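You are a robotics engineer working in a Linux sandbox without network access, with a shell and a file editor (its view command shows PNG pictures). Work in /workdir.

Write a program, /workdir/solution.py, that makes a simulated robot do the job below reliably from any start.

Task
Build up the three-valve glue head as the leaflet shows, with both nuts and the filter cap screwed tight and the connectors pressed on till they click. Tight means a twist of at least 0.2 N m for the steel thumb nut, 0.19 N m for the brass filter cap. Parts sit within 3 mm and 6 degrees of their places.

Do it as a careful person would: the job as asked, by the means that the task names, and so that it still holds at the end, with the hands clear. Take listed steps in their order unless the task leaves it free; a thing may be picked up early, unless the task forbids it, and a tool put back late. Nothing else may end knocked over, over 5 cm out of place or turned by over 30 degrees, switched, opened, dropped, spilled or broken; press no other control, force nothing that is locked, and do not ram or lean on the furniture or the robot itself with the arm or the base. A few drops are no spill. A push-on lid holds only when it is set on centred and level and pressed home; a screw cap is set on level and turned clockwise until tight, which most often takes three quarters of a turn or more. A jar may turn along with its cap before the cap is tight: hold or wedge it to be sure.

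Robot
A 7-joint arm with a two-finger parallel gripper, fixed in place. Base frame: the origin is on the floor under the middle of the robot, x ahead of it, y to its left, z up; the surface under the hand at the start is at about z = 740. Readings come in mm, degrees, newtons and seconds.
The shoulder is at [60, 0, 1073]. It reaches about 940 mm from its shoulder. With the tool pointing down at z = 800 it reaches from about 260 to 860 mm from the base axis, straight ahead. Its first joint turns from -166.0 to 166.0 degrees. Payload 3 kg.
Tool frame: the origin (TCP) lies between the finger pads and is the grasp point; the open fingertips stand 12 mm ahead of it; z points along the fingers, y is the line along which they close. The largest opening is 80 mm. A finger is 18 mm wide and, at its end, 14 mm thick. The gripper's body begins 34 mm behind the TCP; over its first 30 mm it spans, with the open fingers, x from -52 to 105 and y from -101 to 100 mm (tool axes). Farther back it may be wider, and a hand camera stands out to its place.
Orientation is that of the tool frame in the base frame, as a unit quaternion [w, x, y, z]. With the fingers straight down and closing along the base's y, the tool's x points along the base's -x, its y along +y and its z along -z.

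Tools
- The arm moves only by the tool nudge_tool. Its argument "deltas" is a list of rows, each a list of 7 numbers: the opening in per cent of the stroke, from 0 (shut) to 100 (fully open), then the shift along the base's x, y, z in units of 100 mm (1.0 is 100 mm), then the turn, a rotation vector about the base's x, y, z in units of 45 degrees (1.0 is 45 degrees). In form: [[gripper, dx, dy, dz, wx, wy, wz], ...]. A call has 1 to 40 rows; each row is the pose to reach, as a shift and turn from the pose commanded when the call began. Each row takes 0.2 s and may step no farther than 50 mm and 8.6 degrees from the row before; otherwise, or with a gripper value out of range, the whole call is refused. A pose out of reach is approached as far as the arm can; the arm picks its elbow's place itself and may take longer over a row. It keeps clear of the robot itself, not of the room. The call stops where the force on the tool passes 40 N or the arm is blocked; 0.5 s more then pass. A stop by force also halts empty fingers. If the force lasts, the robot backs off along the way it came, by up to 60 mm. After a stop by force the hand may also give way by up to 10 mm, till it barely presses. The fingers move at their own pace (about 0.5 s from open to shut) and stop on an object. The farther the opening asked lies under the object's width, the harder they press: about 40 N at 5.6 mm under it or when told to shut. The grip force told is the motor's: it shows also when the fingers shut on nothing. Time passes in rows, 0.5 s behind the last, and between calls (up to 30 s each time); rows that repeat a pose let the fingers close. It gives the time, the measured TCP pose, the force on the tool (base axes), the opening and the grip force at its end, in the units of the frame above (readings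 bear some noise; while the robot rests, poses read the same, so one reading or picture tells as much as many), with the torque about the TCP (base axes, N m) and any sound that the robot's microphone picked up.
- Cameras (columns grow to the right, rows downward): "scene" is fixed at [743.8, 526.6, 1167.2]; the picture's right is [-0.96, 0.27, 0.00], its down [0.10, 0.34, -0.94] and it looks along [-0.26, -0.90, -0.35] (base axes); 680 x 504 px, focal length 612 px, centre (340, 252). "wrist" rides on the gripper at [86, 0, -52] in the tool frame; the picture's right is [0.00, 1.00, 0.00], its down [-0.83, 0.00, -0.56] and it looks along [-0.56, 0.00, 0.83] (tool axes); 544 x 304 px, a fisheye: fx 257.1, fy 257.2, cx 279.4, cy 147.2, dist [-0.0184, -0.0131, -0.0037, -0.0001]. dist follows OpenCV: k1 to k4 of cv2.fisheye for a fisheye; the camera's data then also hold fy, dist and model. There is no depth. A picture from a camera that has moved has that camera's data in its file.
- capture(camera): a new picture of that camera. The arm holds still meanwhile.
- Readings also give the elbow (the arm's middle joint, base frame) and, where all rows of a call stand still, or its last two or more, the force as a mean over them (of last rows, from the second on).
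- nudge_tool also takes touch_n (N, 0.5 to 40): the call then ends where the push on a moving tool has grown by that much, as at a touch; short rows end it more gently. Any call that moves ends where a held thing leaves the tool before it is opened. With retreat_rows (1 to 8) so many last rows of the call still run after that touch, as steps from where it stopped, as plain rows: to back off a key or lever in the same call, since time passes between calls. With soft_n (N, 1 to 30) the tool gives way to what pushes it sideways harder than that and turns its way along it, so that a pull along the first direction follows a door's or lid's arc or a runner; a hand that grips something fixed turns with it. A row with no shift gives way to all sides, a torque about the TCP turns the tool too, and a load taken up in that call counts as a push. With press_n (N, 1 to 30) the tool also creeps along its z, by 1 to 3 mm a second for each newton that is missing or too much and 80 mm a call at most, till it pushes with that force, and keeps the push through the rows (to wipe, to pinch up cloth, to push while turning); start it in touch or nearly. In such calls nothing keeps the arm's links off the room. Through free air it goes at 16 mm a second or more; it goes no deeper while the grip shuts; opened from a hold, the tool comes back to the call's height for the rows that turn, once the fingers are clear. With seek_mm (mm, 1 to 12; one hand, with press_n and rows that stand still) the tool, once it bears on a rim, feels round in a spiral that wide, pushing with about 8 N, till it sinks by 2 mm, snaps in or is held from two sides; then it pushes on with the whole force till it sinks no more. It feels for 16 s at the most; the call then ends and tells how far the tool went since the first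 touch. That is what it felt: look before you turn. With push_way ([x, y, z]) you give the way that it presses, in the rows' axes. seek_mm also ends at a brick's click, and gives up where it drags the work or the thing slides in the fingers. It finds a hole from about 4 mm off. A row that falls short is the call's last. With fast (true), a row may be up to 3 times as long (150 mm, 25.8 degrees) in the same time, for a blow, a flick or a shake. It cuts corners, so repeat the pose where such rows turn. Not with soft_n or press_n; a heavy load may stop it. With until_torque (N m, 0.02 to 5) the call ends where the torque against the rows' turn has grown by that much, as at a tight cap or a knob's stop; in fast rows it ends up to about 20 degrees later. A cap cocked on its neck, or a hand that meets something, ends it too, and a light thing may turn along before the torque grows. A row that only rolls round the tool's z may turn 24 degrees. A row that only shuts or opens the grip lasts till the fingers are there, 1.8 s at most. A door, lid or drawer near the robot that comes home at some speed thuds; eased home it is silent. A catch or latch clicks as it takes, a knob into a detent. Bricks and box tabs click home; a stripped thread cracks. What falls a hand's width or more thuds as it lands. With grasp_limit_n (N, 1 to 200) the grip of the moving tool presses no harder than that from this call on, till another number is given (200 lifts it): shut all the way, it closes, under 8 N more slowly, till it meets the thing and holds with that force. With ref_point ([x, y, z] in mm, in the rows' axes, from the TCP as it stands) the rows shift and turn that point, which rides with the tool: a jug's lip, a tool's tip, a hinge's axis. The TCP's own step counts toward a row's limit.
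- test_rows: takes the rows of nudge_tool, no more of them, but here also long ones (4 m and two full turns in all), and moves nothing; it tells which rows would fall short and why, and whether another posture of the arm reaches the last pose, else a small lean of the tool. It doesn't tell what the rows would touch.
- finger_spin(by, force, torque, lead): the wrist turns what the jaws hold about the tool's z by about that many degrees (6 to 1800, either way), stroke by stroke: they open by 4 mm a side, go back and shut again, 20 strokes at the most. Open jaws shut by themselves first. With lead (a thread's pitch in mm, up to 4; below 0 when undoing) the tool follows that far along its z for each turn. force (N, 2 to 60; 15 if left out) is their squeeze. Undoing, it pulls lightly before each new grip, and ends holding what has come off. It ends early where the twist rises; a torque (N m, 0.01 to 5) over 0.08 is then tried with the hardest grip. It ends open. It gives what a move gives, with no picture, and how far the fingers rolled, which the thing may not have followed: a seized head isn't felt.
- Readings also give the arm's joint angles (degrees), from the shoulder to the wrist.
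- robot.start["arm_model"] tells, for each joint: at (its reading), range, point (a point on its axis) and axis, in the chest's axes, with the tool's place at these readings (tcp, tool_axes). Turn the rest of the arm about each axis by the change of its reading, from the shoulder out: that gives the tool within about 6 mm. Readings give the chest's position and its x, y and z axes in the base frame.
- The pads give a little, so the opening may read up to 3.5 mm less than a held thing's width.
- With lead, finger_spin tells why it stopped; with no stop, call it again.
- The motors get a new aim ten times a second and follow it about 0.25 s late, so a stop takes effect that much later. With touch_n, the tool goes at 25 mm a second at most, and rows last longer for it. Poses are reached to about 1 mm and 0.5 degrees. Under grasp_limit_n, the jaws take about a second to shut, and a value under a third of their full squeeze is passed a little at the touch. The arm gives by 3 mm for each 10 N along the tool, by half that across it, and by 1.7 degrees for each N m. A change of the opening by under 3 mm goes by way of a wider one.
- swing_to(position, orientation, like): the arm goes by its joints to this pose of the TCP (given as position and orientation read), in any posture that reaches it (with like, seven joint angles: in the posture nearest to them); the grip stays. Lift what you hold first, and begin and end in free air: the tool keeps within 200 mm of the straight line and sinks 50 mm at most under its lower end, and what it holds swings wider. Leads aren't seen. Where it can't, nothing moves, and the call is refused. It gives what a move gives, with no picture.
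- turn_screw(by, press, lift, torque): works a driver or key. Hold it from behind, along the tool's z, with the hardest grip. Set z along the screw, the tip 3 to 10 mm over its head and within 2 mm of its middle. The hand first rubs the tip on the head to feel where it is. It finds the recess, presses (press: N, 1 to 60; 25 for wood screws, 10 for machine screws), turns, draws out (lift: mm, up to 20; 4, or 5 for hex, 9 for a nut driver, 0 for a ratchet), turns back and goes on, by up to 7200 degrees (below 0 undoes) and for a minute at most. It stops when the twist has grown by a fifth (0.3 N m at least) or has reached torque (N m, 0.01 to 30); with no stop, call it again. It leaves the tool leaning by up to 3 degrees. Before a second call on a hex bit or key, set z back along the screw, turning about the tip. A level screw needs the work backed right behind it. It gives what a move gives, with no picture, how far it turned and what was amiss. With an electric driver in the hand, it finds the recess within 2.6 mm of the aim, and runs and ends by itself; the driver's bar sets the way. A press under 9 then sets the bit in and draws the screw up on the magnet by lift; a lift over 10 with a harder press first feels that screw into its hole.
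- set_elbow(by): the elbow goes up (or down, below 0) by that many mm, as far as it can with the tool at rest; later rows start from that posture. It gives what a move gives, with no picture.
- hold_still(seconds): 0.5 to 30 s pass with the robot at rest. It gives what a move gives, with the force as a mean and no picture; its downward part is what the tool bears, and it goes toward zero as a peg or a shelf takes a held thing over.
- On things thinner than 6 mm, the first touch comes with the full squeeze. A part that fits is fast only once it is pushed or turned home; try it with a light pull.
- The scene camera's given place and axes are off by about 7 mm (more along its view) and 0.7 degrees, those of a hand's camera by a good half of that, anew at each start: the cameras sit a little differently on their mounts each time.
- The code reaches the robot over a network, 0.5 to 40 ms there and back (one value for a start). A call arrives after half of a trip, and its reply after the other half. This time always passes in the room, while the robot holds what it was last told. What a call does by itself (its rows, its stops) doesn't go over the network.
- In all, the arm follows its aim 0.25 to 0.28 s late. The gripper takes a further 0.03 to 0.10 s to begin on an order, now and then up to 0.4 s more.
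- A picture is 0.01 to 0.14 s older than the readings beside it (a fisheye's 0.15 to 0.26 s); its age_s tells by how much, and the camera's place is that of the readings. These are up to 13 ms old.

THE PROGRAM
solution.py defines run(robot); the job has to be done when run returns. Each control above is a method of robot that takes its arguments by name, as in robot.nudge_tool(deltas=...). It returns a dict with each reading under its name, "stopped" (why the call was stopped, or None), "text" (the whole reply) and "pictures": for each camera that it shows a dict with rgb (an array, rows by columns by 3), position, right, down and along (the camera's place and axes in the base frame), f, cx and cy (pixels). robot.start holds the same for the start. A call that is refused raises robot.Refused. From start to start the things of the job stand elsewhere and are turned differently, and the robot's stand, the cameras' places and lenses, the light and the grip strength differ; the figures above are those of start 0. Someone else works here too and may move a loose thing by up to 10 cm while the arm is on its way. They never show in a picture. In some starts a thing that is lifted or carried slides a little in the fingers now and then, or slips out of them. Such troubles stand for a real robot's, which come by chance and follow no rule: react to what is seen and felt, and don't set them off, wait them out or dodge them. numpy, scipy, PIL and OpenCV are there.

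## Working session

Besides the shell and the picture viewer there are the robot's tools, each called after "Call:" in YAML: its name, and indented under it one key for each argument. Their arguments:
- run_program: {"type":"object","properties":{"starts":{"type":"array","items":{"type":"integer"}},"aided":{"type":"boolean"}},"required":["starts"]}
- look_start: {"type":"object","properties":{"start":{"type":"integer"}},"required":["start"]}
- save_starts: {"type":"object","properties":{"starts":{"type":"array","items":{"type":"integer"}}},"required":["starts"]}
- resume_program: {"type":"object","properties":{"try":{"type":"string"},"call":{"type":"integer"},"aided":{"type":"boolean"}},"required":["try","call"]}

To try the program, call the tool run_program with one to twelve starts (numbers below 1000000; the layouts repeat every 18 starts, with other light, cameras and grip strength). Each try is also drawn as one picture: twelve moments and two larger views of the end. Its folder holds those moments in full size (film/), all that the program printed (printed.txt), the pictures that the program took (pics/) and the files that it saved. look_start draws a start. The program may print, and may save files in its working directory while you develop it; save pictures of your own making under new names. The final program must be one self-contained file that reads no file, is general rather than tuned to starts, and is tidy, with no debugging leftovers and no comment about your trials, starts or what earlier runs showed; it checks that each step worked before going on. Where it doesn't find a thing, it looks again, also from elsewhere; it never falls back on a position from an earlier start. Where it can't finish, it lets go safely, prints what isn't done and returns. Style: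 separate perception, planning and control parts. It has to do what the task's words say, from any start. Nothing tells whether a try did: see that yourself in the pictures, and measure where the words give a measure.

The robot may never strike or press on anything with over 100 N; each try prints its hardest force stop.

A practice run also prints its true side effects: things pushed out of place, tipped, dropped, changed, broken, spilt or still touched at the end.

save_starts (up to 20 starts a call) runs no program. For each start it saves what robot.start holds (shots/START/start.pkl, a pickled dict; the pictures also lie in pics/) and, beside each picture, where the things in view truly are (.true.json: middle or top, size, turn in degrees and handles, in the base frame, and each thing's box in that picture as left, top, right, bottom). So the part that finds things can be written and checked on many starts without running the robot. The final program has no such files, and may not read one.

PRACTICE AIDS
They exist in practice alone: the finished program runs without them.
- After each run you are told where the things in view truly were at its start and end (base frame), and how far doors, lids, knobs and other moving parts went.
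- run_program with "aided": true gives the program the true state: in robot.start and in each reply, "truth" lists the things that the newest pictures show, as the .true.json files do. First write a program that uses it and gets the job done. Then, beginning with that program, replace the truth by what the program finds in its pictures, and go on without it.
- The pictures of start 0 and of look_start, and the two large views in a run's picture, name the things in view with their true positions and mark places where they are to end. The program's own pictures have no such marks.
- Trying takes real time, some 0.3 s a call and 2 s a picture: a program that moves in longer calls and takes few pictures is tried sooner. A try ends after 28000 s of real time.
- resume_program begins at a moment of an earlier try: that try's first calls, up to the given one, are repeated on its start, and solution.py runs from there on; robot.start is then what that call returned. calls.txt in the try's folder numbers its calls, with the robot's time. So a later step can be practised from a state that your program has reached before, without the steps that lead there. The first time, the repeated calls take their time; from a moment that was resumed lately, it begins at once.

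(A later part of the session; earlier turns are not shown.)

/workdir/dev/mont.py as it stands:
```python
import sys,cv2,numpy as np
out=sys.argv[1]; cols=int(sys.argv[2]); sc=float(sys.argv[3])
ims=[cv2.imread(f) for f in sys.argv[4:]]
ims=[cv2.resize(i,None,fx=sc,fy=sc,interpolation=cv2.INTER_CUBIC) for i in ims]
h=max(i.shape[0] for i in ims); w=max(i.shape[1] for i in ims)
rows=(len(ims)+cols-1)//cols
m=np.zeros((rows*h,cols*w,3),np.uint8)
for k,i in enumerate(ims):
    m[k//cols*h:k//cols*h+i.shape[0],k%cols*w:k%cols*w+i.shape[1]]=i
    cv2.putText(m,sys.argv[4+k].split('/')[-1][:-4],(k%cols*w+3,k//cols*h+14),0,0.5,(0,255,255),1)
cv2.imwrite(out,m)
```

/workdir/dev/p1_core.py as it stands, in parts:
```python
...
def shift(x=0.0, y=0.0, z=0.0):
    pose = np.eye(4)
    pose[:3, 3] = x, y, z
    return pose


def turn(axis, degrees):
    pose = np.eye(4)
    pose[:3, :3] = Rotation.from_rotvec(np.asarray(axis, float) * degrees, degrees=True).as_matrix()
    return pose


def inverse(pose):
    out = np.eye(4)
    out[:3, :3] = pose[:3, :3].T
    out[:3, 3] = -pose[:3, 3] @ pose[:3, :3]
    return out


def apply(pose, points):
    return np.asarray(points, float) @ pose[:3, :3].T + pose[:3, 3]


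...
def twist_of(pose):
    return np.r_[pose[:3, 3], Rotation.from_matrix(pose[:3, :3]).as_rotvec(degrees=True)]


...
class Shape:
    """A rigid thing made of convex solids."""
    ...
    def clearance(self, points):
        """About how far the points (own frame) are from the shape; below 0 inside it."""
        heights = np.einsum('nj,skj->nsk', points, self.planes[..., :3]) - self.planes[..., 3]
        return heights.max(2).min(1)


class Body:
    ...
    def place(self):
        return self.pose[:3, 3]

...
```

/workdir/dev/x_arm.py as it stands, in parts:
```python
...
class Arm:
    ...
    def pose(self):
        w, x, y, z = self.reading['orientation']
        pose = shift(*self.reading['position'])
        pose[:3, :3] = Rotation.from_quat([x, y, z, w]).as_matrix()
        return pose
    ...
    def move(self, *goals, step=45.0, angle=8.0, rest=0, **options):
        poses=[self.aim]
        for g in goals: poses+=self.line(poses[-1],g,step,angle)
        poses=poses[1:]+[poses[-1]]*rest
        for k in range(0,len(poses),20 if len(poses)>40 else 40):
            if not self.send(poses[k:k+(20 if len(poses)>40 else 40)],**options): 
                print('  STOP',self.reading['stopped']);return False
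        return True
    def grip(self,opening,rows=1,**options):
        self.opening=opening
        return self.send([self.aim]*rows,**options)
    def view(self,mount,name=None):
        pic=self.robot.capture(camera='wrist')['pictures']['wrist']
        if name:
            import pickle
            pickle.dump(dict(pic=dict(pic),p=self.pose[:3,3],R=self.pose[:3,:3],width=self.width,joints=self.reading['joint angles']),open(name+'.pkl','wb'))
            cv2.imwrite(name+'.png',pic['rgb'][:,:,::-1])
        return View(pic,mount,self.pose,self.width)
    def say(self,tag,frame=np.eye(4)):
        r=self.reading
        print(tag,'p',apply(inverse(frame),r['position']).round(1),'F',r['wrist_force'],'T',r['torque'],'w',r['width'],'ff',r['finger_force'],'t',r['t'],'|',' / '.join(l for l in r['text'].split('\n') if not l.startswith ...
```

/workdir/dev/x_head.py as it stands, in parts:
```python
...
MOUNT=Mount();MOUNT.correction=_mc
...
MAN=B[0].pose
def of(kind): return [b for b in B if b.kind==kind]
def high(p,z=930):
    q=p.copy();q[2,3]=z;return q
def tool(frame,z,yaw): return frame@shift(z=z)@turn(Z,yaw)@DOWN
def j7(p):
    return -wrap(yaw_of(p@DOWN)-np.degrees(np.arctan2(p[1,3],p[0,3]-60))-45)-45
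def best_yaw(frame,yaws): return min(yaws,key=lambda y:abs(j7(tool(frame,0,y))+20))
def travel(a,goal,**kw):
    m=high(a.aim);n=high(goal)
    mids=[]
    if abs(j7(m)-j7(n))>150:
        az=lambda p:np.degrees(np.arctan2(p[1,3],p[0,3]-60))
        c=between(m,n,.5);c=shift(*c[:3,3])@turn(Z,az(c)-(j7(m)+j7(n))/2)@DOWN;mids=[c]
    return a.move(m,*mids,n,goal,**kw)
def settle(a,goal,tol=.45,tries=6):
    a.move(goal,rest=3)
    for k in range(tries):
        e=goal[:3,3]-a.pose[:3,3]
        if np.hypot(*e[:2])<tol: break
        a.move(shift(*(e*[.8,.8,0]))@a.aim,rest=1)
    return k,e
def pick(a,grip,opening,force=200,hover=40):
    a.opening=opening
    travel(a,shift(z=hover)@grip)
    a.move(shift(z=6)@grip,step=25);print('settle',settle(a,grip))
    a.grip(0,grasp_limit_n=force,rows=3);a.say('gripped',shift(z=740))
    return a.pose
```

Call:
run_program:
  starts: [0]
  aided: true

```text
start 0: the program ran to its end; ended at 229 s after 185 calls; force stops 10, the hardest at 53 N; side effects: none; picture: runs/009_start0/film.png
truly, at the start (base frame, mm): small blue seal middle [692.0, -70.0, 744.0], turned 132.0 degrees; plunger needle middle [780.0, -203.0, 769.0], turned -127.0 degrees; core tube middle [529.0, -101.0, 766.0], turned 118.0 degrees; black valve coil middle [258.0, -564.0, 757.0], turned 138.0 degrees; small blue seal middle [612.0, -310.0, 744.0], turned -180.0 degrees; plunger needle middle [752.0, -239.0, 769.0], turned -127.0 degrees; core tube middle [684.0, -208.0, 766.0], turned 31.0 degrees; black valve coil middle [283.0, -696.0, 757.0], turned 52.0 degrees; small blue seal middle [742.0, -37.0, 744.0], turned 156.0 degrees; plunger needle middle [725.0, -274.0, 769.0], turned -127.0 degrees; core tube middle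 [422.0, -202.0, 766.0], turned -174.0 degrees; black valve coil middle [100.0, -513.0, 757.0], turned 112.0 degrees; red clamp bar middle [615.0, -411.0, 745.0], turned -141.0 degrees; short filter screen middle [409.0, -290.0, 763.0], turned -26.0 degrees; grey connector middle [443.0, -589.0, 752.0], turned 120.0 degrees; grey connector middle [207.0, -543.0, 752.0], turned -24.0 degrees
truly, at the end (base frame, mm): small blue seal middle [543.0, -292.0, 800.0], turned 124.0 degrees; core tube middle [542.0, -291.0, 829.0], turned 124.0 degrees; black valve coil middle [258.0, -564.0, 757.0], turned 138.0 degrees; small blue seal middle [612.0, -310.0, 744.0], turned -180.0 degrees; plunger needle middle [496.0, -339.0, 811.0], turned -177.0 degrees; core tube middle [686.0, -203.0, 766.0], turned 33.0 degrees; black valve coil middle [283.0, -696.0, 757.0], turned 52.0 degrees; small blue seal middle [450.0, -384.0, 800.0], turned 154.0 degrees; core tube middle [450.0, -384.0, 829.0], turned -146.0 degrees; black valve coil middle [100.0, -513.0, 757.0], turned 112.0 degrees; red clamp bar middle [615.0, -411.0, 745.0], turned -141.0 degrees; short filter screen middle [409.0, -290.0, 763.0], turned -26.0 degrees; grey connector middle [443.0, -589.0, 752.0], turned 120.0 degrees; grey connector middle [207.0, -543.0, 752.0], turned -24.0 degrees; grey connector middle [601.0, -502.0, 752.0], turned -14.0 degrees; steel thumb nut middle [448.0, -502.0, 747.0], turned 14.0 degrees
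e is now the measured one
  STOP stopped in row 7: the force on the tool passed its limit at 40 N (the readings are from after the stop); the commanded pose is now the measured one
  STOP stopped in row 2: the force on the tool passed its limit at 51 N (the readings are from after the stop); the commanded pose is now the measured one
  STOP stopped in row 2: the force on the tool passed its limit at 43 N (the readings are from after the stop); the commanded pose is now the measured one
  STOP stopped in row 2: the force on the tool passed its limit at 42 N (the readings are from after the stop); the commanded pose is now the measured one
  STOP stopped in row 2: the force on the tool passed its limit at 42 N (the readings are from after the stop); the commanded pose is now the measured one
  STOP stopped in row 2: the force on the tool passed its limit at 42 N (the readings are from after the stop); the commanded pose is now the measured one
  STOP stopped in row 2: the force on the tool passed its limit at 53 N (the readings are from after the stop); the commanded pose is now the measured one
settle (5, array([-34.89, -26.7 ,  -0.8 ]))
  STOP stopped in row 2: the force on the tool changed by as much as was asked; the commanded pose now lies on the row's line, as far along as the tool got
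down p [-43.1   5.7 129.1] F [6.2, 0.4, -3.3] T [0.02, -0.04, -0.02] w 0.4 ff 0.5 t 199.2 | stops so far: 10, the hardest at 53 N / stopped in row 2: the force on the tool changed by as much as was asked; the commanded pose now lies on the row's line, as far along as the tool got
   part at [39.47 23.94 32.36]
== tube 2 139 150
settle (5, array([ 0.16, -0.47,  0.1 ]))
gripped p [ 423.1 -202.1   34.2] F [0.4, -0.5, 0.3] T [0.02, 0.01, -0.01] w 18.4 ff 28.5 t 214.8 | mean force: [-0.18, -0.15, -0.04] / stops so far: 10, the hardest at 53 N
lifted p [ 422.4 -201.7  815.6] F [0.1, -0.8, -0.5] T [0.01, -0.01, -0.02] w 18.4 ff 28.2 t 216.0 | stops so far: 10, the hardest at 53 N
settle (3, array([-0.37,  0.07,  0.1 ]))
  STOP stopped in row 9: the force on the tool changed by as much as was asked; the commanded pose now lies on the row's line, as far along as the tool got
down p [65.3  0.8 98. ] F [0.5, 1.0, 0.1] T [0.03, -0.03, -0.01] w 18.4 ff 28.7 t 225.3 | stops so far: 10, the hardest at 53 N / stopped in row 9: the force on the tool changed by as much as was asked; the commanded pose now lies on the row's line, as far along as the tool got
   part at [-0.46 -0.55 -0.2 ]
```

```bash
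cd /workdir; cut -c1-260 runs/009_start0/printed.txt | head -90
```

```text
== seal 0 139 240
settle (1, array([ 0.19, -0.01,  0.5 ]))
gripped p [692.7 -69.7  12.5] F [-0.2, 0.6, 0.1] T [0.0, -0.01, 0.01] w 25.7 ff 12.3 t 8.9 | mean force: [0.17, 0.12, 0.01]
lifted p [692.9 -71.2 792.8] F [-1.4, 0.4, -0.7] T [-0.02, -0.01, 0.0] w 25.7 ff 12.5 t 10.0 | 
settle (5, array([ 0.19, -1.31,  0.8 ]))
  STOP stopped in row 5: the force on the tool changed by as much as was asked; the commanded pose now lies on the row's line, as far along as the tool got
down p [-64.6   0.8  71.3] F [-0.9, 0.9, 0.4] T [0.03, 0.02, 0.02] w 25.7 ff 12.5 t 21.7 | stopped in row 5: the force on the tool changed by as much as was asked; the commanded pose now lies on the row's line, as far along as the tool got
   part at [ 0.28 -0.84  2.8 ]
== seal 1 139 180
  STOP stopped in row 8: the force on the tool passed its limit at 40 N (the readings are from after the stop); the commanded pose is now the measured one
  STOP stopped in row 3: the force on the tool passed its limit at 42 N (the readings are from after the stop); the commanded pose is now the measured one
  STOP stopped in row 2: the force on the tool passed its limit at 40 N (the readings are from after the stop); the commanded pose is now the measured one
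settle (5, array([  0.18,  -0.5 , -58.9 ]))
gripped p [ 612.1 -309.2   71.9] F [0.5, 0.5, 1.9] T [-0.05, 0.17, -0.01] w 0.2 ff 5.8 t 38.2 | mean force: [-0.15, -0.1, 2.26] / stops so far: 3, the hardest at 42 N
lifted p [ 612.1 -309.   850.8] F [0.0, -0.4, -0.2] T [-0.04, -0.01, 0.0] w 0.2 ff 6.1 t 39.3 | stops so far: 3, the hardest at 42 N
settle (5, array([ 0.17, -0.55,  0.5 ]))
down p [ -1.3   0.2 125.4] F [0.5, 0.2, 0.5] T [0.0, 0.04, 0.0] w 0.2 ff 6.0 t 49.8 | stops so far: 3, the hardest at 42 N
   part at [ 1.91  0.24 -2.5 ]
== seal 2 139 210
settle (1, array([ 0.26, -0.29, -0.3 ]))
gripped p [742.1 -36.7  13.3] F [0.2, 0.3, -1.2] T [-0.01, -0.01, -0.02] w 25.7 ff 12.7 t 61.5 | mean force: [0.24, 0.05, -0.15] / stops so far: 3, the hardest at 42 N
lifted p [741.4 -37.6 792.5] F [0.4, -0.5, -0.5] T [-0.04, 0.01, 0.01] w 25.7 ff 11.8 t 62.6 | stops so far: 3, the hardest at 42 N
settle (3, array([-0.07, -0.23,  0.7 ]))
  STOP stopped in row 5: the force on the tool changed by as much as was asked; the commanded pose now lies on the row's line, as far along as the tool got
down p [65.5 -0.9 69.2] F [-0.5, 0.4, 1.3] T [-0.01, -0.01, -0.01] w 25.7 ff 11.7 t 73.5 | stops so far: 3, the hardest at 42 N / stopped in row 5: the force on the tool changed by as much as was asked; the commanded pose now lies on the row's line, as far alo
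   part at [-0.6   0.46 -0.1 ]
== plunger 0 139 180
settle (2, array([0.09, 0.18, 0.4 ]))
gripped p [ 779.6 -203.3   47.6] F [0.1, -0.3, 0.2] T [-0.01, 0.05, 0.0] w 11.4 ff 18.4 t 85.8 | mean force: [-0.04, 0.1, 0.13] / stops so far: 3, the hardest at 42 N
lifted p [ 778.2 -202.9  827.7] F [-0.8, -0.2, -0.9] T [0.01, 0.02, 0.01] w 11.4 ff 18.7 t 86.9 | stops so far: 3, the hardest at 42 N
settle (5, array([-0.45, -0.45,  1.  ]))
  STOP stopped in row 8: the force on the tool changed by as much as was asked; the commanded pose now lies on the row's line, as far along as the tool got
down p [-64.9  -0.1  89.6] F [1.2, 0.7, 1.4] T [-0.02, 0.04, -0.02] w 11.4 ff 18.1 t 99.0 | stops so far: 3, the hardest at 42 N / stopped in row 8: the force on the tool changed by as much as was asked; the commanded pose now lies on the row's line, as far al
   part at [0.3  0.08 3.  ]
== plunger 1 139 180
settle (5, array([ 0.2 , -0.48,  0.1 ]))
gripped p [ 754.  -238.5   47.9] F [0.2, -0.4, -0.5] T [0.03, -0.02, 0.01] w 11.4 ff 17.5 t 114.3 | mean force: [-0.16, 0.07, 0.03] / stops so far: 3, the hardest at 42 N
lifted p [ 754.  -238.7  829.7] F [-0.4, 0.7, -0.3] T [0.06, 0.04, 0.01] w 11.4 ff 17.3 t 115.4 | stops so far: 3, the hardest at 42 N
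settle (3, array([ 0.14,  0.06, -0.51]))
  STOP stopped in row 8: the force on the tool changed by as much as was asked; the commanded pose now lies on the row's line, as far along as the tool got
down p [-0.   0.9 89.9] F [-0.2, 0.9, 1.4] T [-0.01, -0.02, -0.03] w 11.4 ff 17.7 t 124.8 | stops so far: 3, the hardest at 42 N / stopped in row 8: the force on the tool changed by as much as was asked; the commanded pose now lies on the row's line, as far al
   part at [-0.37 -0.87  3.01]
== plunger 2 139 180
settle (3, array([-0.1 , -0.21, -0.4 ]))
gripped p [ 725.5 -274.1   48.3] F [-0.1, 0.1, -1.3] T [-0.03, 0.01, 0.01] w 11.4 ff 17.6 t 137.7 | mean force: [-0.11, -0.13, 0.07] / stops so far: 3, the hardest at 42 N
lifted p [ 723.8 -273.6  826.6] F [0.0, 0.5, -0.6] T [0.05, 0.02, 0.01] w 11.4 ff 17.4 t 138.8 | stops so far: 3, the hardest at 42 N
settle (5, array([-0.75,  0.88,  0.8 ]))
  STOP stopped in row 8: the force on the tool changed by as much as was asked; the commanded pose now lies on the row's line, as far along as the tool got
down p [64.3 -0.4 90. ] F [-0.5, -0.5, 1.4] T [-0.03, -0.01, 0.01] w 11.4 ff 17.7 t 150.8 | stops so far: 3, the hardest at 42 N / stopped in row 8: the force on the tool changed by as much as was asked; the commanded pose now lies on the row's line, as far al
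   part at [0.08 0.43 2.7 ]
== tube 0 139 240
settle (2, array([-0.25, -0.25, -0.1 ]))
gripped p [ 529.6 -100.7   33.2] F [0.1, -0.1, 0.2] T [-0.02, 0.0, 0.01] w 18.5 ff 28.3 t 162.5 | mean force: [0.1, -0.1, -0.08] / stops so far: 3, the hardest at 42 N
lifted p [ 527.8 -100.5  813.7] F [0.1, 0.2, -1.1] T [0.0, -0.02, 0.02] w 18.5 ff 28.3 t 163.7 | stops so far: 3, the hardest at 42 N
settle (5, array([-0.37, -0.37, -0.9 ]))
  STOP stopped in row 9: the force on the tool changed by as much as was asked; the commanded pose now lies on the row's line, as far along as the tool got
down p [-65.7  -0.3  97. ] F [-0.5, -0.3, 0.2] T [-0.02, -0.03, -0.03] w 18.5 ff 28.0 t 175.8 | stops so far: 3, the hardest at 42 N / stopped in row 9: the force on the tool changed by as much as was asked; the commanded pose now lies on the row's line, as fa
   part at [ 0.15  0.73 -0.2 ]
== tube 1 139 330
settle (4, array([0.41, 0.07, 0.1 ]))
gripped p [ 683.8 -208.4   32.9] F [-0.6, 0.5, 0.1] T [0.02, 0.02, -0.01] w 18.4 ff 27.4 t 188.5 | mean force: [-0.22, -0.06, 0.13] / stops so far: 3, the hardest at 42 N
lifted p [ 684.5 -207.3  810.9] F [0.6, 0.1, 0.1] T [-0.01, -0.02, 0.0] w 19.3 ff 0.0 t 189.6 | stops so far: 3, the hardest at 42 N
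  STOP stopped in row 4: the held thing left the tool; the commanded pose is now the measured one
  STOP stopped in row 7: the force on the tool passed its limit at 40 N (the readings are from after the stop); the commanded pose is now the measured one
  STOP stopped in row 2: the force on the tool passed its limit at 51 N (the readings are from after the stop); the commanded pose is now the measured one
  STOP stopped in row 2: the force on the tool passed its limit at 43 N (the readings are from after the stop); the commanded pose is now the measured one
  STOP stopped in row 2: the force on the tool passed its limit at 42 N (the readings are from after the stop); the commanded pose is now the measured one
  STOP stopped in row 2: the force on the tool passed its limit at 42 N (the readings are from after the stop); the commanded pose is now the measured one
  STOP stopped in row 2: the force on the tool passed its limit at 42 N (the readings are from after the stop); the commanded pose is now the measured one
  STOP stopped in row 2: the force on the tool passed its limit at 53 N (the readings are from after the stop); the commanded pose is now the measured one
settle (5, array([-34.89, -26.7 ,  -0.8 ]))
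  STOP stopped in row 2: the force on the tool changed by as much as was asked; the commanded pose now lies on the row's line, as far along as the tool got
down p [-43.1   5.7 129.1] F [6.2, 0.4, -3.3] T [0.02, -0.04, -0.02] w 0.4 ff 0.5 t 199.2 | stops so far: 10, the hardest at 53 N / stopped in row 2: the force on the tool changed by as much as was asked; the commanded pose now lies on the row's line, as far a
   part at [39.47 23.94 32.36]
== tube 2 139 150
settle (5, array([ 0.16, -0.47,  0.1 ]))
gripped p [ 423.1 -202.1   34.2] F [0.4, -0.5, 0.3] T [0.02, 0.01, -0.01] w 18.4 ff 28.5 t 214.8 | mean force: [-0.18, -0.15, -0.04] / stops so far: 10, the hardest at 53 N
lifted p [ 422.4 -201.7  815.6] F [0.1, -0.8, -0.5] T [0.01, -0.01, -0.02] w 18.4 ff 28.2 t 216.0 | stops so far: 10, the hardest at 53 N
settle (3, array([-0.37,  0.07,  0.1 ]))
  STOP stopped in row 9: the force on the tool changed by as much as was asked; the commanded pose now lies on the row's line, as far along as the tool got
down p [65.3  0.8 98. ] F [0.5, 1.0, 0.1] T [0.03, -0.03, -0.01] w 18.4 ff 28.7 t 225.3 | stops so far: 10, the hardest at 53 N / stopped in row 9: the force on the tool changed by as much as was asked; the commanded pose now lies on the row's line, as far alo
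   part at [-0.46 -0.55 -0.2 ]
```

View /workdir/runs/009_start0/film.png

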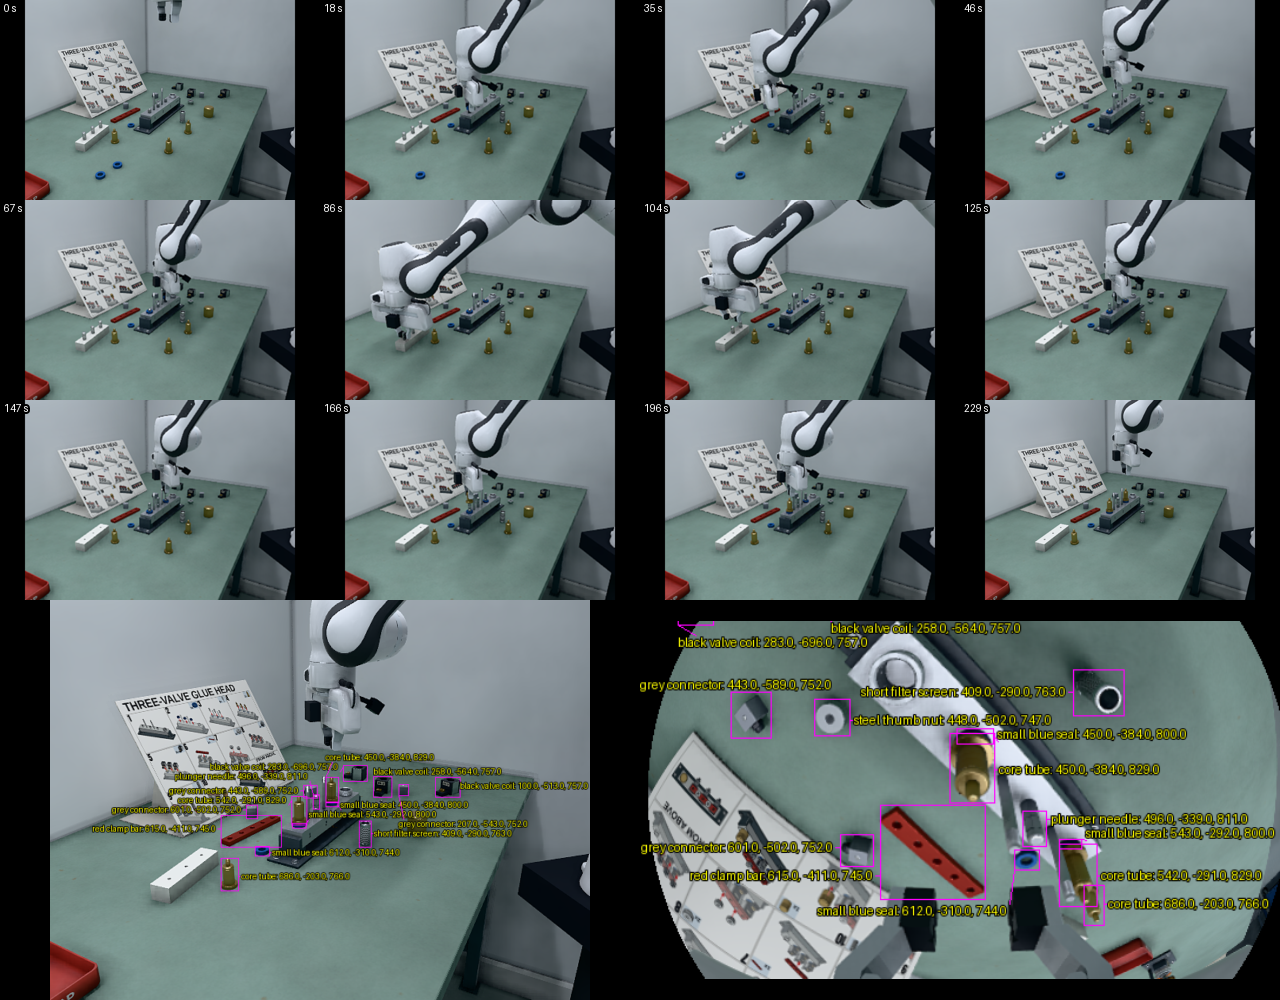

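```bash
cd /workdir/dev; cat >> x_head.py <<'E'
def hand_hull(width):
    s=[box(-19,19,-101,101,-50,-34,edges='none'),box(-32,32,-102,102,-110,-50,edges='none'),box(-52,-19,-16,16,-80,-44,edges='none'),
       box(74,112,-13,13,-90,-47,edges='none'),box(31,80,-8,8,-105,-60,edges='none'),rod(55,-330,-105)]
    for g in (1,-1):
        s.append(box(-9,9,*sorted([g*width/2,g*(width/2+14.5)]),-8,12,edges='none'))
        s.append(box(-10.5,10.5,*sorted([g*width/2,g*(width/2+26.5)]),-34,-8,edges='none'))
    return Shape(*s)
def cloud(bodies): return np.vstack([apply(b.pose,np.vstack([b.shape.corners,b.shape.edges[:,0]])) for b in bodies])
def room(pose,width,pts): 
    p=apply(inverse(pose),pts);p=p[np.linalg.norm(p,axis=1)<170]
    return hand_hull(width).clearance(p).min() if len(p) else 99
def choose(b,gz,yaws,op):
    pts=cloud([o for o in B if o is not b])
    sc=[(min(room(tool(b.pose,gz,y),op,pts),12)-abs(j7(tool(b.pose,gz,y))+20)/60,y) for y in yaws]
    return max(sc)[1]
def relocate(a,b):
    a.move(high(a.aim,880),rest=2)
    v=a.view(MOUNT);o=a.robot.capture(camera='scene')
    t=min(o['truth'],key=lambda t:np.linalg.norm(np.array(t.get('middle',[0,0,0]))-b.middle));print('truth',t)
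    b.pose=shift(*(np.array(t['middle'])-b.middle)*[1,1,0])@b.pose
    print(fit(b,[v],[2,2,0,0,0,5]),b.place)
def take(a,b,gz,yaws,op,force):
    while True:
        gy=choose(b,gz,yaws,op);g=tool(b.pose,gz,gy)
        got=pick(a,g,op,force)
        hold=inverse(got)@b.pose;hold[1,3]=0
        a.move(shift(z=60)@a.aim,step=15,rest=3);a.say('lifted')
        if a.reading['finger_force']>3 and a.width>5: return hold,gy
        a.grip(op);relocate(a,b)
def put(a,b,seat,hold,mouth,opening,name,touch=5,release=True):
    goal=seat@inverse(hold)
    assert travel(a,shift(z=mouth+3)@goal)
    print('settle',settle(a,shift(z=mouth+3)@goal))
    a.view(MOUNT,name+'_hover')
    a.move(shift(z=-mouth-3-3)@a.aim,step=4,touch_n=touch)
    a.say('down',MAN);print('   part at',twist_of(inverse(seat)@a.pose@hold))
    b.pose=seat
    if release:
        a.grip(opening,rows=2)
        a.move(shift(z=45)@a.aim,step=20,rest=2)
        a.view(MOUNT,name+'_after')
E
cat > ../solution.py <<'E'
exec(open('/workdir/dev/x_head.py').read())
def run(robot):
    a=Arm(robot)
    for kind,z,gz,mouth,op,w,force in (('seal',56,13,12,36,26,15),('plunger',46,44,22,24,12,20),('tube',64,33,32,32,19,30)):
      for k,(b,x) in enumerate(zip(of(kind),VALVES)):
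        seat=MAN@shift(x,0,z)
        py=best_yaw(MAN,[90+49,90-49,90+131,90-131])
        print('==',kind,k,py)
        hold,gy=take(a,b,gz,[0,180] if kind=='plunger' else range(0,360,15),op+8,force)
        put(a,b,seat@turn(Z,py-gy),hold,mouth,w+7,f'{kind}{k}')
    for k,(b,x) in enumerate(zip(of('coil'),VALVES)):
        print('== coil',k)
        hold,gy=take(a,b,32,[0,180],48,30)
        put(a,b,MAN@shift(x,0,70),hold,46,42,f'coil{k}')
    b=of('bar')[0];print('== bar')
    hold,gy=take(a,b,13.5,[0,180],40,40)
    py=best_yaw(MAN,[0,180])
    put(a,b,MAN@shift(0,0,104)@turn(Z,py-gy),hold,23,34,'bar')
    a.move(high(a.aim))
E
```

```text
(no output)
```

Call:
run_program:
  starts: [0]
  aided: true

```text
start 0: the program crashed; ended at 68 s after 51 calls; force stops 0; side effects: none; picture: runs/010_start0/film.png
truly, at the start (base frame, mm): small blue seal middle [692.0, -70.0, 744.0], turned 132.0 degrees; plunger needle middle [780.0, -203.0, 769.0], turned -127.0 degrees; core tube middle [529.0, -101.0, 766.0], turned 118.0 degrees; black valve coil middle [258.0, -564.0, 757.0], turned 138.0 degrees; small blue seal middle [612.0, -310.0, 744.0], turned -180.0 degrees; plunger needle middle [752.0, -239.0, 769.0], turned -127.0 degrees; core tube middle [684.0, -208.0, 766.0], turned 31.0 degrees; black valve coil middle [283.0, -696.0, 757.0], turned 52.0 degrees; small blue seal middle [742.0, -37.0, 744.0], turned 156.0 degrees; plunger needle middle [725.0, -274.0, 769.0], turned -127.0 degrees; core tube middle [422.0, -202.0, 766.0], turned -174.0 degrees; black valve coil middle [100.0, -513.0, 757.0], turned 112.0 degrees; red clamp bar middle [615.0, -411.0, 745.0], turned -141.0 degrees; short filter screen middle [409.0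, -290.0, 763.0], turned -26.0 degrees; grey connector middle [443.0, -589.0, 752.0], turned 120.0 degrees; grey connector middle [207.0, -543.0, 752.0], turned -24.0 degrees
truly, at the end (base frame, mm): small blue seal middle [543.0, -292.0, 800.0], turned 122.0 degrees; plunger needle middle [780.0, -203.0, 769.0], turned -127.0 degrees; core tube middle [529.0, -101.0, 766.0], turned 118.0 degrees; black valve coil middle [258.0, -564.0, 757.0], turned 138.0 degrees; small blue seal middle [496.0, -339.0, 800.0], turned -132.0 degrees; plunger needle middle [752.0, -239.0, 769.0], turned -127.0 degrees; core tube middle [684.0, -208.0, 766.0], turned 31.0 degrees; black valve coil middle [283.0, -696.0, 757.0], turned 52.0 degrees; small blue seal middle [784.0, -98.0, 744.0], turned 161.0 degrees; plunger needle middle [725.0, -274.0, 769.0], turned -127.0 degrees; core tube middle [422.0, -202.0, 766.0], turned -174.0 degrees; black valve coil middle [100.0, -513.0, 757.0], turned 112.0 degrees; red clamp bar middle [615.0, -411.0, 745.0], turned -141.0 degrees; short filter screen middle [409.0, -290.0, 763.0], turned -26.0 degrees; grey connector middle [443.0, -589.0, 752.0], turned 120.0 degrees; grey connector middle [207.0, -543.0, 752.0], turned -24.0 degrees
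.2, -0.2] T [-0.03, -0.02, 0.04] w 25.7 ff 11.9 t 11.7 | mean force: [-0.15, 0.09, 0.03]
lifted p [690.2 -70.3 812.3] F [0.0, 0.8, -0.1] T [0.01, -0.01, 0.0] w 25.7 ff 12.1 t 13.7 | mean force: [0.16, -0.07, 0.08]
settle (1, array([0.06, 0.31, 2.1 ]))
  STOP stopped in row 5: the force on the tool changed by as much as was asked; the commanded pose now lies on the row's line, as far along as the tool got
down p [-65.7   1.2  68.6] F [0.1, 0.1, -0.4] T [0.03, -0.05, 0.01] w 25.7 ff 11.6 t 20.8 | stopped in row 5: the force on the tool changed by as much as was asked; the commanded pose now lies on the row's line, as far along as the tool got
   part at [-0.9  -0.79 -0.7  -0.1   0.05  0.31]
== seal 1 139
settle (1, array([-0.02,  0.4 , -0.8 ]))
gripped p [ 612.3 -309.7   14. ] F [-1.0, -0.4, -0.1] T [0.01, -0.01, 0.02] w 24.6 ff 12.3 t 32.4 | mean force: [-0.13, 0.08, -0.09]
lifted p [ 612.3 -308.4  813. ] F [0.7, -0.6, -0.8] T [-0.03, 0.01, 0.0] w 24.6 ff 12.3 t 34.4 | mean force: [0.02, 0.15, 0.09]
settle (5, array([ 0.81, -1.05, -0.9 ]))
  STOP stopped in row 5: the force on the tool changed by as much as was asked; the commanded pose now lies on the row's line, as far along as the tool got
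down p [ 0.3  0.5 69.9] F [0.4, -0.2, 0.3] T [0.0, 0.03, -0.04] w 24.6 ff 11.9 t 46.3 | stopped in row 5: the force on the tool changed by as much as was asked; the commanded pose now lies on the row's line, as far along as the tool got
   part at [ 0.38  0.42 -0.1  -0.02 -0.09 -0.48]
== seal 2 139
settle (5, array([ 0.66, -0.29, -0.8 ]))
gripped p [742.7 -37.1  13. ] F [0.0, -0.4, 0.9] T [0.01, -0.02, 0.0] w 0.0 ff 10.9 t 64.2 | mean force: [0.02, 0.02, 0.08]
lifted p [740.8 -35.6 811.2] F [-0.3, 0.4, 0.3] T [0.0, 0.01, -0.03] w 0.0 ff 10.9 t 66.1 | mean force: [0.12, 0.3, 0.15]
truth {'name': 'small blue seal', 'centre': [543.0, -292.0, 800.0], 'size': [26.0, 26.0, 8.0], 'yaw': 122.0, 'tilt': 0, 'foot_top_z': [796.0, 804.0]}
Traceback (most recent call last):
  File "solution.py", line 9, in run
    hold,gy=take(a,b,gz,[0,180] if kind=='plunger' else range(0,360,15),op+8,force)
            ~~~~^^^^^^^^^^^^^^^^^^^^^^^^^^^^^^^^^^^^^^^^^^^^^^^^^^^^^^^^^^^^^^^^^^^
  File "<string>", line 64, in take
  File "<string>", line 55, in relocate
KeyError: 'middle'
```

```bash
cd /workdir/dev; python - <<'E'
s=open('x_head.py').read()
s=s.replace("""t=min(o['truth'],key=lambda t:np.linalg.norm(np.array(t.get('middle',[0,0,0]))-b.middle));print('truth',t)
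    b.pose=shift(*(np.array(t['middle'])-b.middle)*[1,1,0])@b.pose""","""t=min([t for t in o['truth'] if b.kind in t['name']],key=lambda t:np.linalg.norm(np.array(t['centre'])-b.middle));print('truth',t)
    b.pose=shift(*t['centre'][:2],b.place[2])@turn(Z,t['yaw'])@shift(y=dict(coil=13,connector=5).get(b.kind,0))""")
open('x_head.py','w').write(s)
E
tail -45 x_head.py | head -25
```

```text
    travel(a,shift(z=hover)@grip)
    a.move(shift(z=6)@grip,step=25);print('settle',settle(a,grip))
    a.grip(0,grasp_limit_n=force,rows=3);a.say('gripped',shift(z=740))
    return a.pose
def hand_hull(width):
    s=[box(-19,19,-101,101,-50,-34,edges='none'),box(-32,32,-102,102,-110,-50,edges='none'),box(-52,-19,-16,16,-80,-44,edges='none'),
       box(74,112,-13,13,-90,-47,edges='none'),box(31,80,-8,8,-105,-60,edges='none'),rod(55,-330,-105)]
    for g in (1,-1):
        s.append(box(-9,9,*sorted([g*width/2,g*(width/2+14.5)]),-8,12,edges='none'))
        s.append(box(-10.5,10.5,*sorted([g*width/2,g*(width/2+26.5)]),-34,-8,edges='none'))
    return Shape(*s)
def cloud(bodies): return np.vstack([apply(b.pose,np.vstack([b.shape.corners,b.shape.edges[:,0]])) for b in bodies])
def room(pose,width,pts): 
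    p=apply(inverse(pose),pts);p=p[np.linalg.norm(p,axis=1)<170]
    return hand_hull(width).clearance(p).min() if len(p) else 99
def choose(b,gz,yaws,op):
    pts=cloud([o for o in B if o is not b])
    sc=[(min(room(tool(b.pose,gz,y),op,pts),12)-abs(j7(tool(b.pose,gz,y))+20)/60,y) for y in yaws]
    return max(sc)[1]
def relocate(a,b):
    a.move(high(a.aim,880),rest=2)
    v=a.view(MOUNT);o=a.robot.capture(camera='scene')
    t=min([t for t in o['truth'] if b.kind in t['name']],key=lambda t:np.linalg.norm(np.array(t['centre'])-b.middle));print('truth',t)
    b.pose=shift(*t['centre'][:2],b.place[2])@turn(Z,t['yaw'])@shift(y=dict(coil=13,connector=5).get(b.kind,0))
    print(fit(b,[v],[2,2,0,0,0,5]),b.place)
```

Call:
run_program:
  starts: [0]
  aided: true

```text
start 0: the program ran to its end; ended at 325 s after 238 calls; force stops 0; side effects: none; picture: runs/011_start0/film.png
truly, at the start (base frame, mm): small blue seal middle [692.0, -70.0, 744.0], turned 132.0 degrees; plunger needle middle [780.0, -203.0, 769.0], turned -127.0 degrees; core tube middle [529.0, -101.0, 766.0], turned 118.0 degrees; black valve coil middle [258.0, -564.0, 757.0], turned 138.0 degrees; small blue seal middle [612.0, -310.0, 744.0], turned -180.0 degrees; plunger needle middle [752.0, -239.0, 769.0], turned -127.0 degrees; core tube middle [684.0, -208.0, 766.0], turned 31.0 degrees; black valve coil middle [283.0, -696.0, 757.0], turned 52.0 degrees; small blue seal middle [742.0, -37.0, 744.0], turned 156.0 degrees; plunger needle middle [725.0, -274.0, 769.0], turned -127.0 degrees; core tube middle [422.0, -202.0, 766.0], turned -174.0 degrees; black valve coil middle [100.0, -513.0, 757.0], turned 112.0 degrees; red clamp bar middle [615.0, -411.0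, 745.0], turned -141.0 degrees; short filter screen middle [409.0, -290.0, 763.0], turned -26.0 degrees; grey connector middle [443.0, -589.0, 752.0], turned 120.0 degrees; grey connector middle [207.0, -543.0, 752.0], turned -24.0 degrees
truly, at the end (base frame, mm): small blue seal middle [543.0, -293.0, 800.0], turned 135.0 degrees; core tube middle [542.0, -292.0, 829.0], turned 109.0 degrees; black valve coil middle [533.0, -283.0, 827.0], turned -135.0 degrees; core tube middle [497.0, -338.0, 829.0], turned 36.0 degrees; black valve coil middle [488.0, -329.0, 827.0], turned -137.0 degrees; core tube middle [450.0, -385.0, 829.0], turned -166.0 degrees; black valve coil middle [441.0, -375.0, 827.0], turned -139.0 degrees; red clamp bar middle [496.0, -338.0, 849.0], turned -135.0 degrees; short filter screen middle [409.0, -290.0, 763.0], turned -26.0 degrees; grey connector middle [443.0, -589.0, 752.0], turned 120.0 degrees; grey connector middle [207.0, -543.0, 752.0], turned -24.0 degrees; grey connector middle [601.0, -502.0, 752.0], turned -14.0 degrees; steel thumb nut middle [448.0, -502.0, 747.0], turned 14.0 degrees; steel thumb nut middle [298.0, -469.0, 747.0], turned -141.0 degrees; brass filter cap middle [283.0, -315.0, 761.0], turned 110.0 degrees; needle holder middle [753.0, -238.0, 754.0], turned -127.0 degrees
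 267.0 | stopped in row 7: the force on the tool changed by as much as was asked; the commanded pose now lies on the row's line, as far along as the tool got
   part at [-1.08  0.55 30.5  -0.13  0.3   0.31]
== coil 2
settle (1, array([-0.14, -0.23,  1.6 ]))
gripped p [  88.5 -517.2   30.4] F [0.4, 0.7, -0.2] T [-0.04, 0.03, -0.01] w 33.8 ff 28.3 t 278.7 | mean force: [0.14, 0.07, -0.04]
  STOP stopped in row 7: the held thing left the tool; the commanded pose is now the measured one
lifted p [  89.1 -516.6  830.6] F [0.1, 0.1, -0.1] T [-0.01, 0.04, 0.0] w 0.0 ff 13.5 t 280.7 | mean force: [-0.09, 0.43, 0.18] / stopped in row 7: the held thing left the tool; the commanded pose is now the measured one
truth {'name': 'black valve coil', 'centre': [106.0, -512.0, 757.0], 'size': [34.0, 60.0, 34.0], 'yaw': 112.0, 'tilt': 0, 'foot_top_z': [740.0, 774.0]}
0.6283726137097646 [  94.19 -517.05  740.  ]
settle (0, array([-0.41, -0.05, -1.4 ]))
gripped p [  94.5 -517.    33.3] F [-0.2, -0.4, 0.6] T [0.02, 0.0, -0.01] w 33.7 ff 28.4 t 289.0 | mean force: [-0.02, -0.16, -0.02]
lifted p [  94.1 -518.6  831.9] F [0.7, -1.0, -1.0] T [0.02, 0.01, -0.04] w 33.7 ff 28.6 t 291.0 | mean force: [-0.21, 0.27, -1.13]
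settle (1, array([ 0.27, -0.21,  0.6 ]))
  STOP stopped in row 13: the force on the tool changed by as much as was asked; the commanded pose now lies on the row's line, as far along as the tool got
down p [ 66.6   0.2 104.9] F [-0.4, 0.7, 1.2] T [0.04, -0.02, 0.0] w 33.2 ff 27.4 t 300.8 | stopped in row 13: the force on the tool changed by as much as was asked; the commanded pose now lies on the row's line, as far along as the tool got
   part at [ 1.67  0.33  1.6   0.05 -0.   -0.09]
== bar
settle (1, array([ 0.2 , -0.22, -0.5 ]))
gripped p [ 614.9 -410.7   13.9] F [1.4, -0.1, 0.2] T [-0.01, 0.02, 0.0] w 23.7 ff 39.9 t 311.0 | mean force: [0.22, -0.07, 0.16]
lifted p [ 616.3 -411.3  813.2] F [-0.4, -0.5, -0.2] T [0.03, 0.04, 0.02] w 23.7 ff 39.7 t 312.9 | mean force: [0.07, -0.05, -0.38]
settle (3, array([ 0.42, -0.06, -0.6 ]))
  STOP stopped in row 7: the force on the tool changed by as much as was asked; the commanded pose now lies on the row's line, as far along as the tool got
down p [ -0.2  -1.  127.3] F [-0.1, 0.9, -0.6] T [0.0, -0.04, -0.03] w 23.7 ff 40.0 t 321.3 | stopped in row 7: the force on the tool changed by as much as was asked; the commanded pose now lies on the row's line, as far along as the tool got
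   part at [-0.16 -1.09  9.4  -0.14 -0.06  0.15]
```

```bash
cd /workdir; grep -v "^settle\|^lifted\|STOP stopped in row .*changed" runs/011_start0/printed.txt | cut -c1-150; tail -3 runs/011_start0/calls.txt
```

```text
== seal 0 139
gripped p [692.6 -69.3  12.4] F [0.8, -0.2, -0.2] T [0.01, 0.01, 0.0] w 25.6 ff 11.8 t 13.7 | mean force: [0.03, -0.03, 0.01]
down p [-65.1   0.8  81. ] F [0.5, -0.2, 0.0] T [-0.02, -0.02, -0.01] w 25.6 ff 11.9 t 22.1 | stopped in row 3: the force on the tool changed by as mu
   part at [-0.8  -0.27 12.6  -0.06  0.3   0.08]
== seal 1 139
gripped p [ 612.4 -310.2   12.4] F [0.5, 0.1, 0.4] T [0.01, 0.01, 0.05] w 25.0 ff 11.7 t 36.5 | mean force: [-0.05, 0.18, 0.1]
down p [ 0.2  0.9 68.5] F [-0.6, 0.4, 1.1] T [-0.03, 0.02, 0.01] w 25.0 ff 12.2 t 45.6 | stopped in row 5: the force on the tool changed by as much as
   part at [ 0.59  0.41  0.1  -0.38  0.11 -0.03]
== seal 2 139
gripped p [742.5 -37.4  12.5] F [-0.3, 0.1, -0.8] T [0.01, -0.01, 0.03] w 24.9 ff 12.5 t 58.6 | mean force: [-0.08, -0.03, -0.06]
down p [66.2  0.2 81.7] F [-0.7, 0.7, 1.6] T [0.03, -0.04, 0.0] w 24.9 ff 12.2 t 69.7 | stopped in row 2: the force on the tool changed by as much as 
   part at [-0.08  1.22 13.2  -0.07 -0.07 -0.08]
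== plunger 0 139
gripped p [ 779.7 -202.9   47.4] F [0.8, 0.3, 0.7] T [-0.04, 0.02, 0.0] w 11.7 ff 18.3 t 81.0 | mean force: [-0.11, -0.15, -0.17]
down p [-65.1   0.   89.4] F [-0.6, 0.5, 1.0] T [-0.02, -0.01, -0.01] w 11.6 ff 17.5 t 94.8 | stopped in row 7: the force on the tool changed by as mu
   part at [-0.09  0.18  0.    0.08  0.01  0.17]
== plunger 1 139
gripped p [ 753.4 -238.7   47.6] F [-0.3, 0.2, 0.2] T [0.01, 0.0, 0.02] w 11.4 ff 18.1 t 105.8 | mean force: [-0.02, -0.03, 0.07]
down p [-0.3  0.5 97.4] F [0.9, 0.2, 0.2] T [-0.02, -0.01, -0.01] w 11.0 ff 19.3 t 113.5 | stopped in row 6: the force on the tool changed by as much 
   part at [ 0.06  0.37  7.81  0.02 -0.28  0.03]
== plunger 2 139
gripped p [ 725.  -274.6   47.8] F [-0.1, -0.3, 0.2] T [0.0, 0.0, -0.01] w 11.1 ff 18.0 t 123.5 | mean force: [-0.27, 0.04, -0.13]
down p [65.  -1.  89.7] F [-0.8, -0.8, 1.7] T [0.01, -0.01, -0.01] w 11.1 ff 17.4 t 132.6 | stopped in row 7: the force on the tool changed by as much
   part at [ 0.03 -0.47 -0.1   0.21  0.37 -0.08]
== tube 0 139
gripped p [ 528.9 -100.8   33.5] F [0.1, -1.0, 0.6] T [0.02, 0.0, -0.01] w 18.4 ff 28.3 t 144.3 | mean force: [0.15, -0.09, 0.0]
down p [-64.5  -0.6  99.2] F [0.3, 0.2, 0.9] T [-0.02, 0.0, 0.0] w 18.3 ff 27.7 t 158.5 | stopped in row 10: the force on the tool changed by as much 
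   part at [ 0.46  0.36  1.7   0.32 -0.21  0.05]
== tube 1 139
gripped p [ 684.  -208.3   33. ] F [0.0, -0.2, -0.9] T [-0.01, -0.03, -0.02] w 18.8 ff 28.5 t 171.3 | mean force: [-0.11, 0.08, -0.07]
down p [ 0.8 -1.  97.1] F [0.9, 0.3, 1.1] T [-0.02, -0.01, 0.02] w 18.8 ff 28.6 t 186.0 | stopped in row 10: the force on the tool changed by as much 
   part at [-0.65  0.62  0.1  -0.13 -0.19 -0.13]
== tube 2 139
gripped p [ 422.3 -201.5   32.7] F [-0.6, 0.0, -0.2] T [-0.02, -0.03, 0.01] w 18.1 ff 27.3 t 199.8 | mean force: [-0.09, 0.09, 0.13]
down p [ 67.    0.6 101.9] F [0.4, 0.8, 0.9] T [0.03, -0.02, 0.01] w 18.1 ff 27.6 t 209.0 | stopped in row 10: the force on the tool changed by as muc
   part at [ 1.46  1.46  5.2  -0.05 -0.12 -0.04]
== coil 0
gripped p [ 250.2 -572.1   31.9] F [1.3, 0.2, 0.1] T [0.0, -0.04, 0.01] w 33.8 ff 29.2 t 223.8 | mean force: [-0.12, 0.17, 0.19]
down p [-63.7   0.1 102.1] F [0.3, -0.1, 1.4] T [-0.04, -0.01, 0.02] w 33.8 ff 29.0 t 237.8 | stopped in row 13: the force on the tool changed by as m
   part at [ 0.77  0.08  0.2   0.06  0.04 -0.14]
== coil 1
gripped p [ 273.4 -686.8   32. ] F [0.0, -0.6, -0.2] T [-0.01, 0.0, 0.03] w 33.6 ff 27.0 t 256.0 | mean force: [-0.05, 0.13, 0.06]
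down p [ -0.2   0.7 132.5] F [0.1, 0.2, -0.4] T [-0.01, -0.01, 0.02] w 33.6 ff 27.3 t 267.0 | stopped in row 7: the force on the tool changed by as mu
   part at [-1.08  0.55 30.5  -0.13  0.3   0.31]
== coil 2
gripped p [  88.5 -517.2   30.4] F [0.4, 0.7, -0.2] T [-0.04, 0.03, -0.01] w 33.8 ff 28.3 t 278.7 | mean force: [0.14, 0.07, -0.04]
  STOP stopped in row 7: the held thing left the tool; the commanded pose is now the measured one
truth {'name': 'black valve coil', 'centre': [106.0, -512.0, 757.0], 'size': [34.0, 60.0, 34.0], 'yaw': 112.0, 'tilt': 0, 'foot_top_z': [740.0, 774.0]
0.6283726137097646 [  94.19 -517.05  740.  ]
gripped p [  94.5 -517.    33.3] F [-0.2, -0.4, 0.6] T [0.02, 0.0, -0.01] w 33.7 ff 28.4 t 289.0 | mean force: [-0.02, -0.16, -0.02]
down p [ 66.6   0.2 104.9] F [-0.4, 0.7, 1.2] T [0.04, -0.02, 0.0] w 33.2 ff 27.4 t 300.8 | stopped in row 13: the force on the tool changed by as muc
   part at [ 1.67  0.33  1.6   0.05 -0.   -0.09]
== bar
gripped p [ 614.9 -410.7   13.9] F [1.4, -0.1, 0.2] T [-0.01, 0.02, 0.0] w 23.7 ff 39.9 t 311.0 | mean force: [0.22, -0.07, 0.16]
down p [ -0.2  -1.  127.3] F [-0.1, 0.9, -0.6] T [0.0, -0.04, -0.03] w 23.7 ff 40.0 t 321.3 | stopped in row 7: the force on the tool changed by as mu
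   part at [-0.16 -1.09  9.4  -0.14 -0.06  0.15]
236 324.0 s nudge_tool
237 324.0 s capture
238 324.7 s nudge_tool
```

```bash
cd /workdir; r=runs/011_start0; python dev/mont.py view/m.png 3 1 $r/seal1_hover.png $r/plunger1_hover.png $r/tube1_hover.png $r/seal1_after.png $r/plunger1_after.png $r/tube1_after.png $r/coil0_hover.png $r/coil1_hover.png $r/bar_hover.png $r/coil0_after.png $r/coil1_after.png $r/bar_after.png
```

```text
(no output)
```

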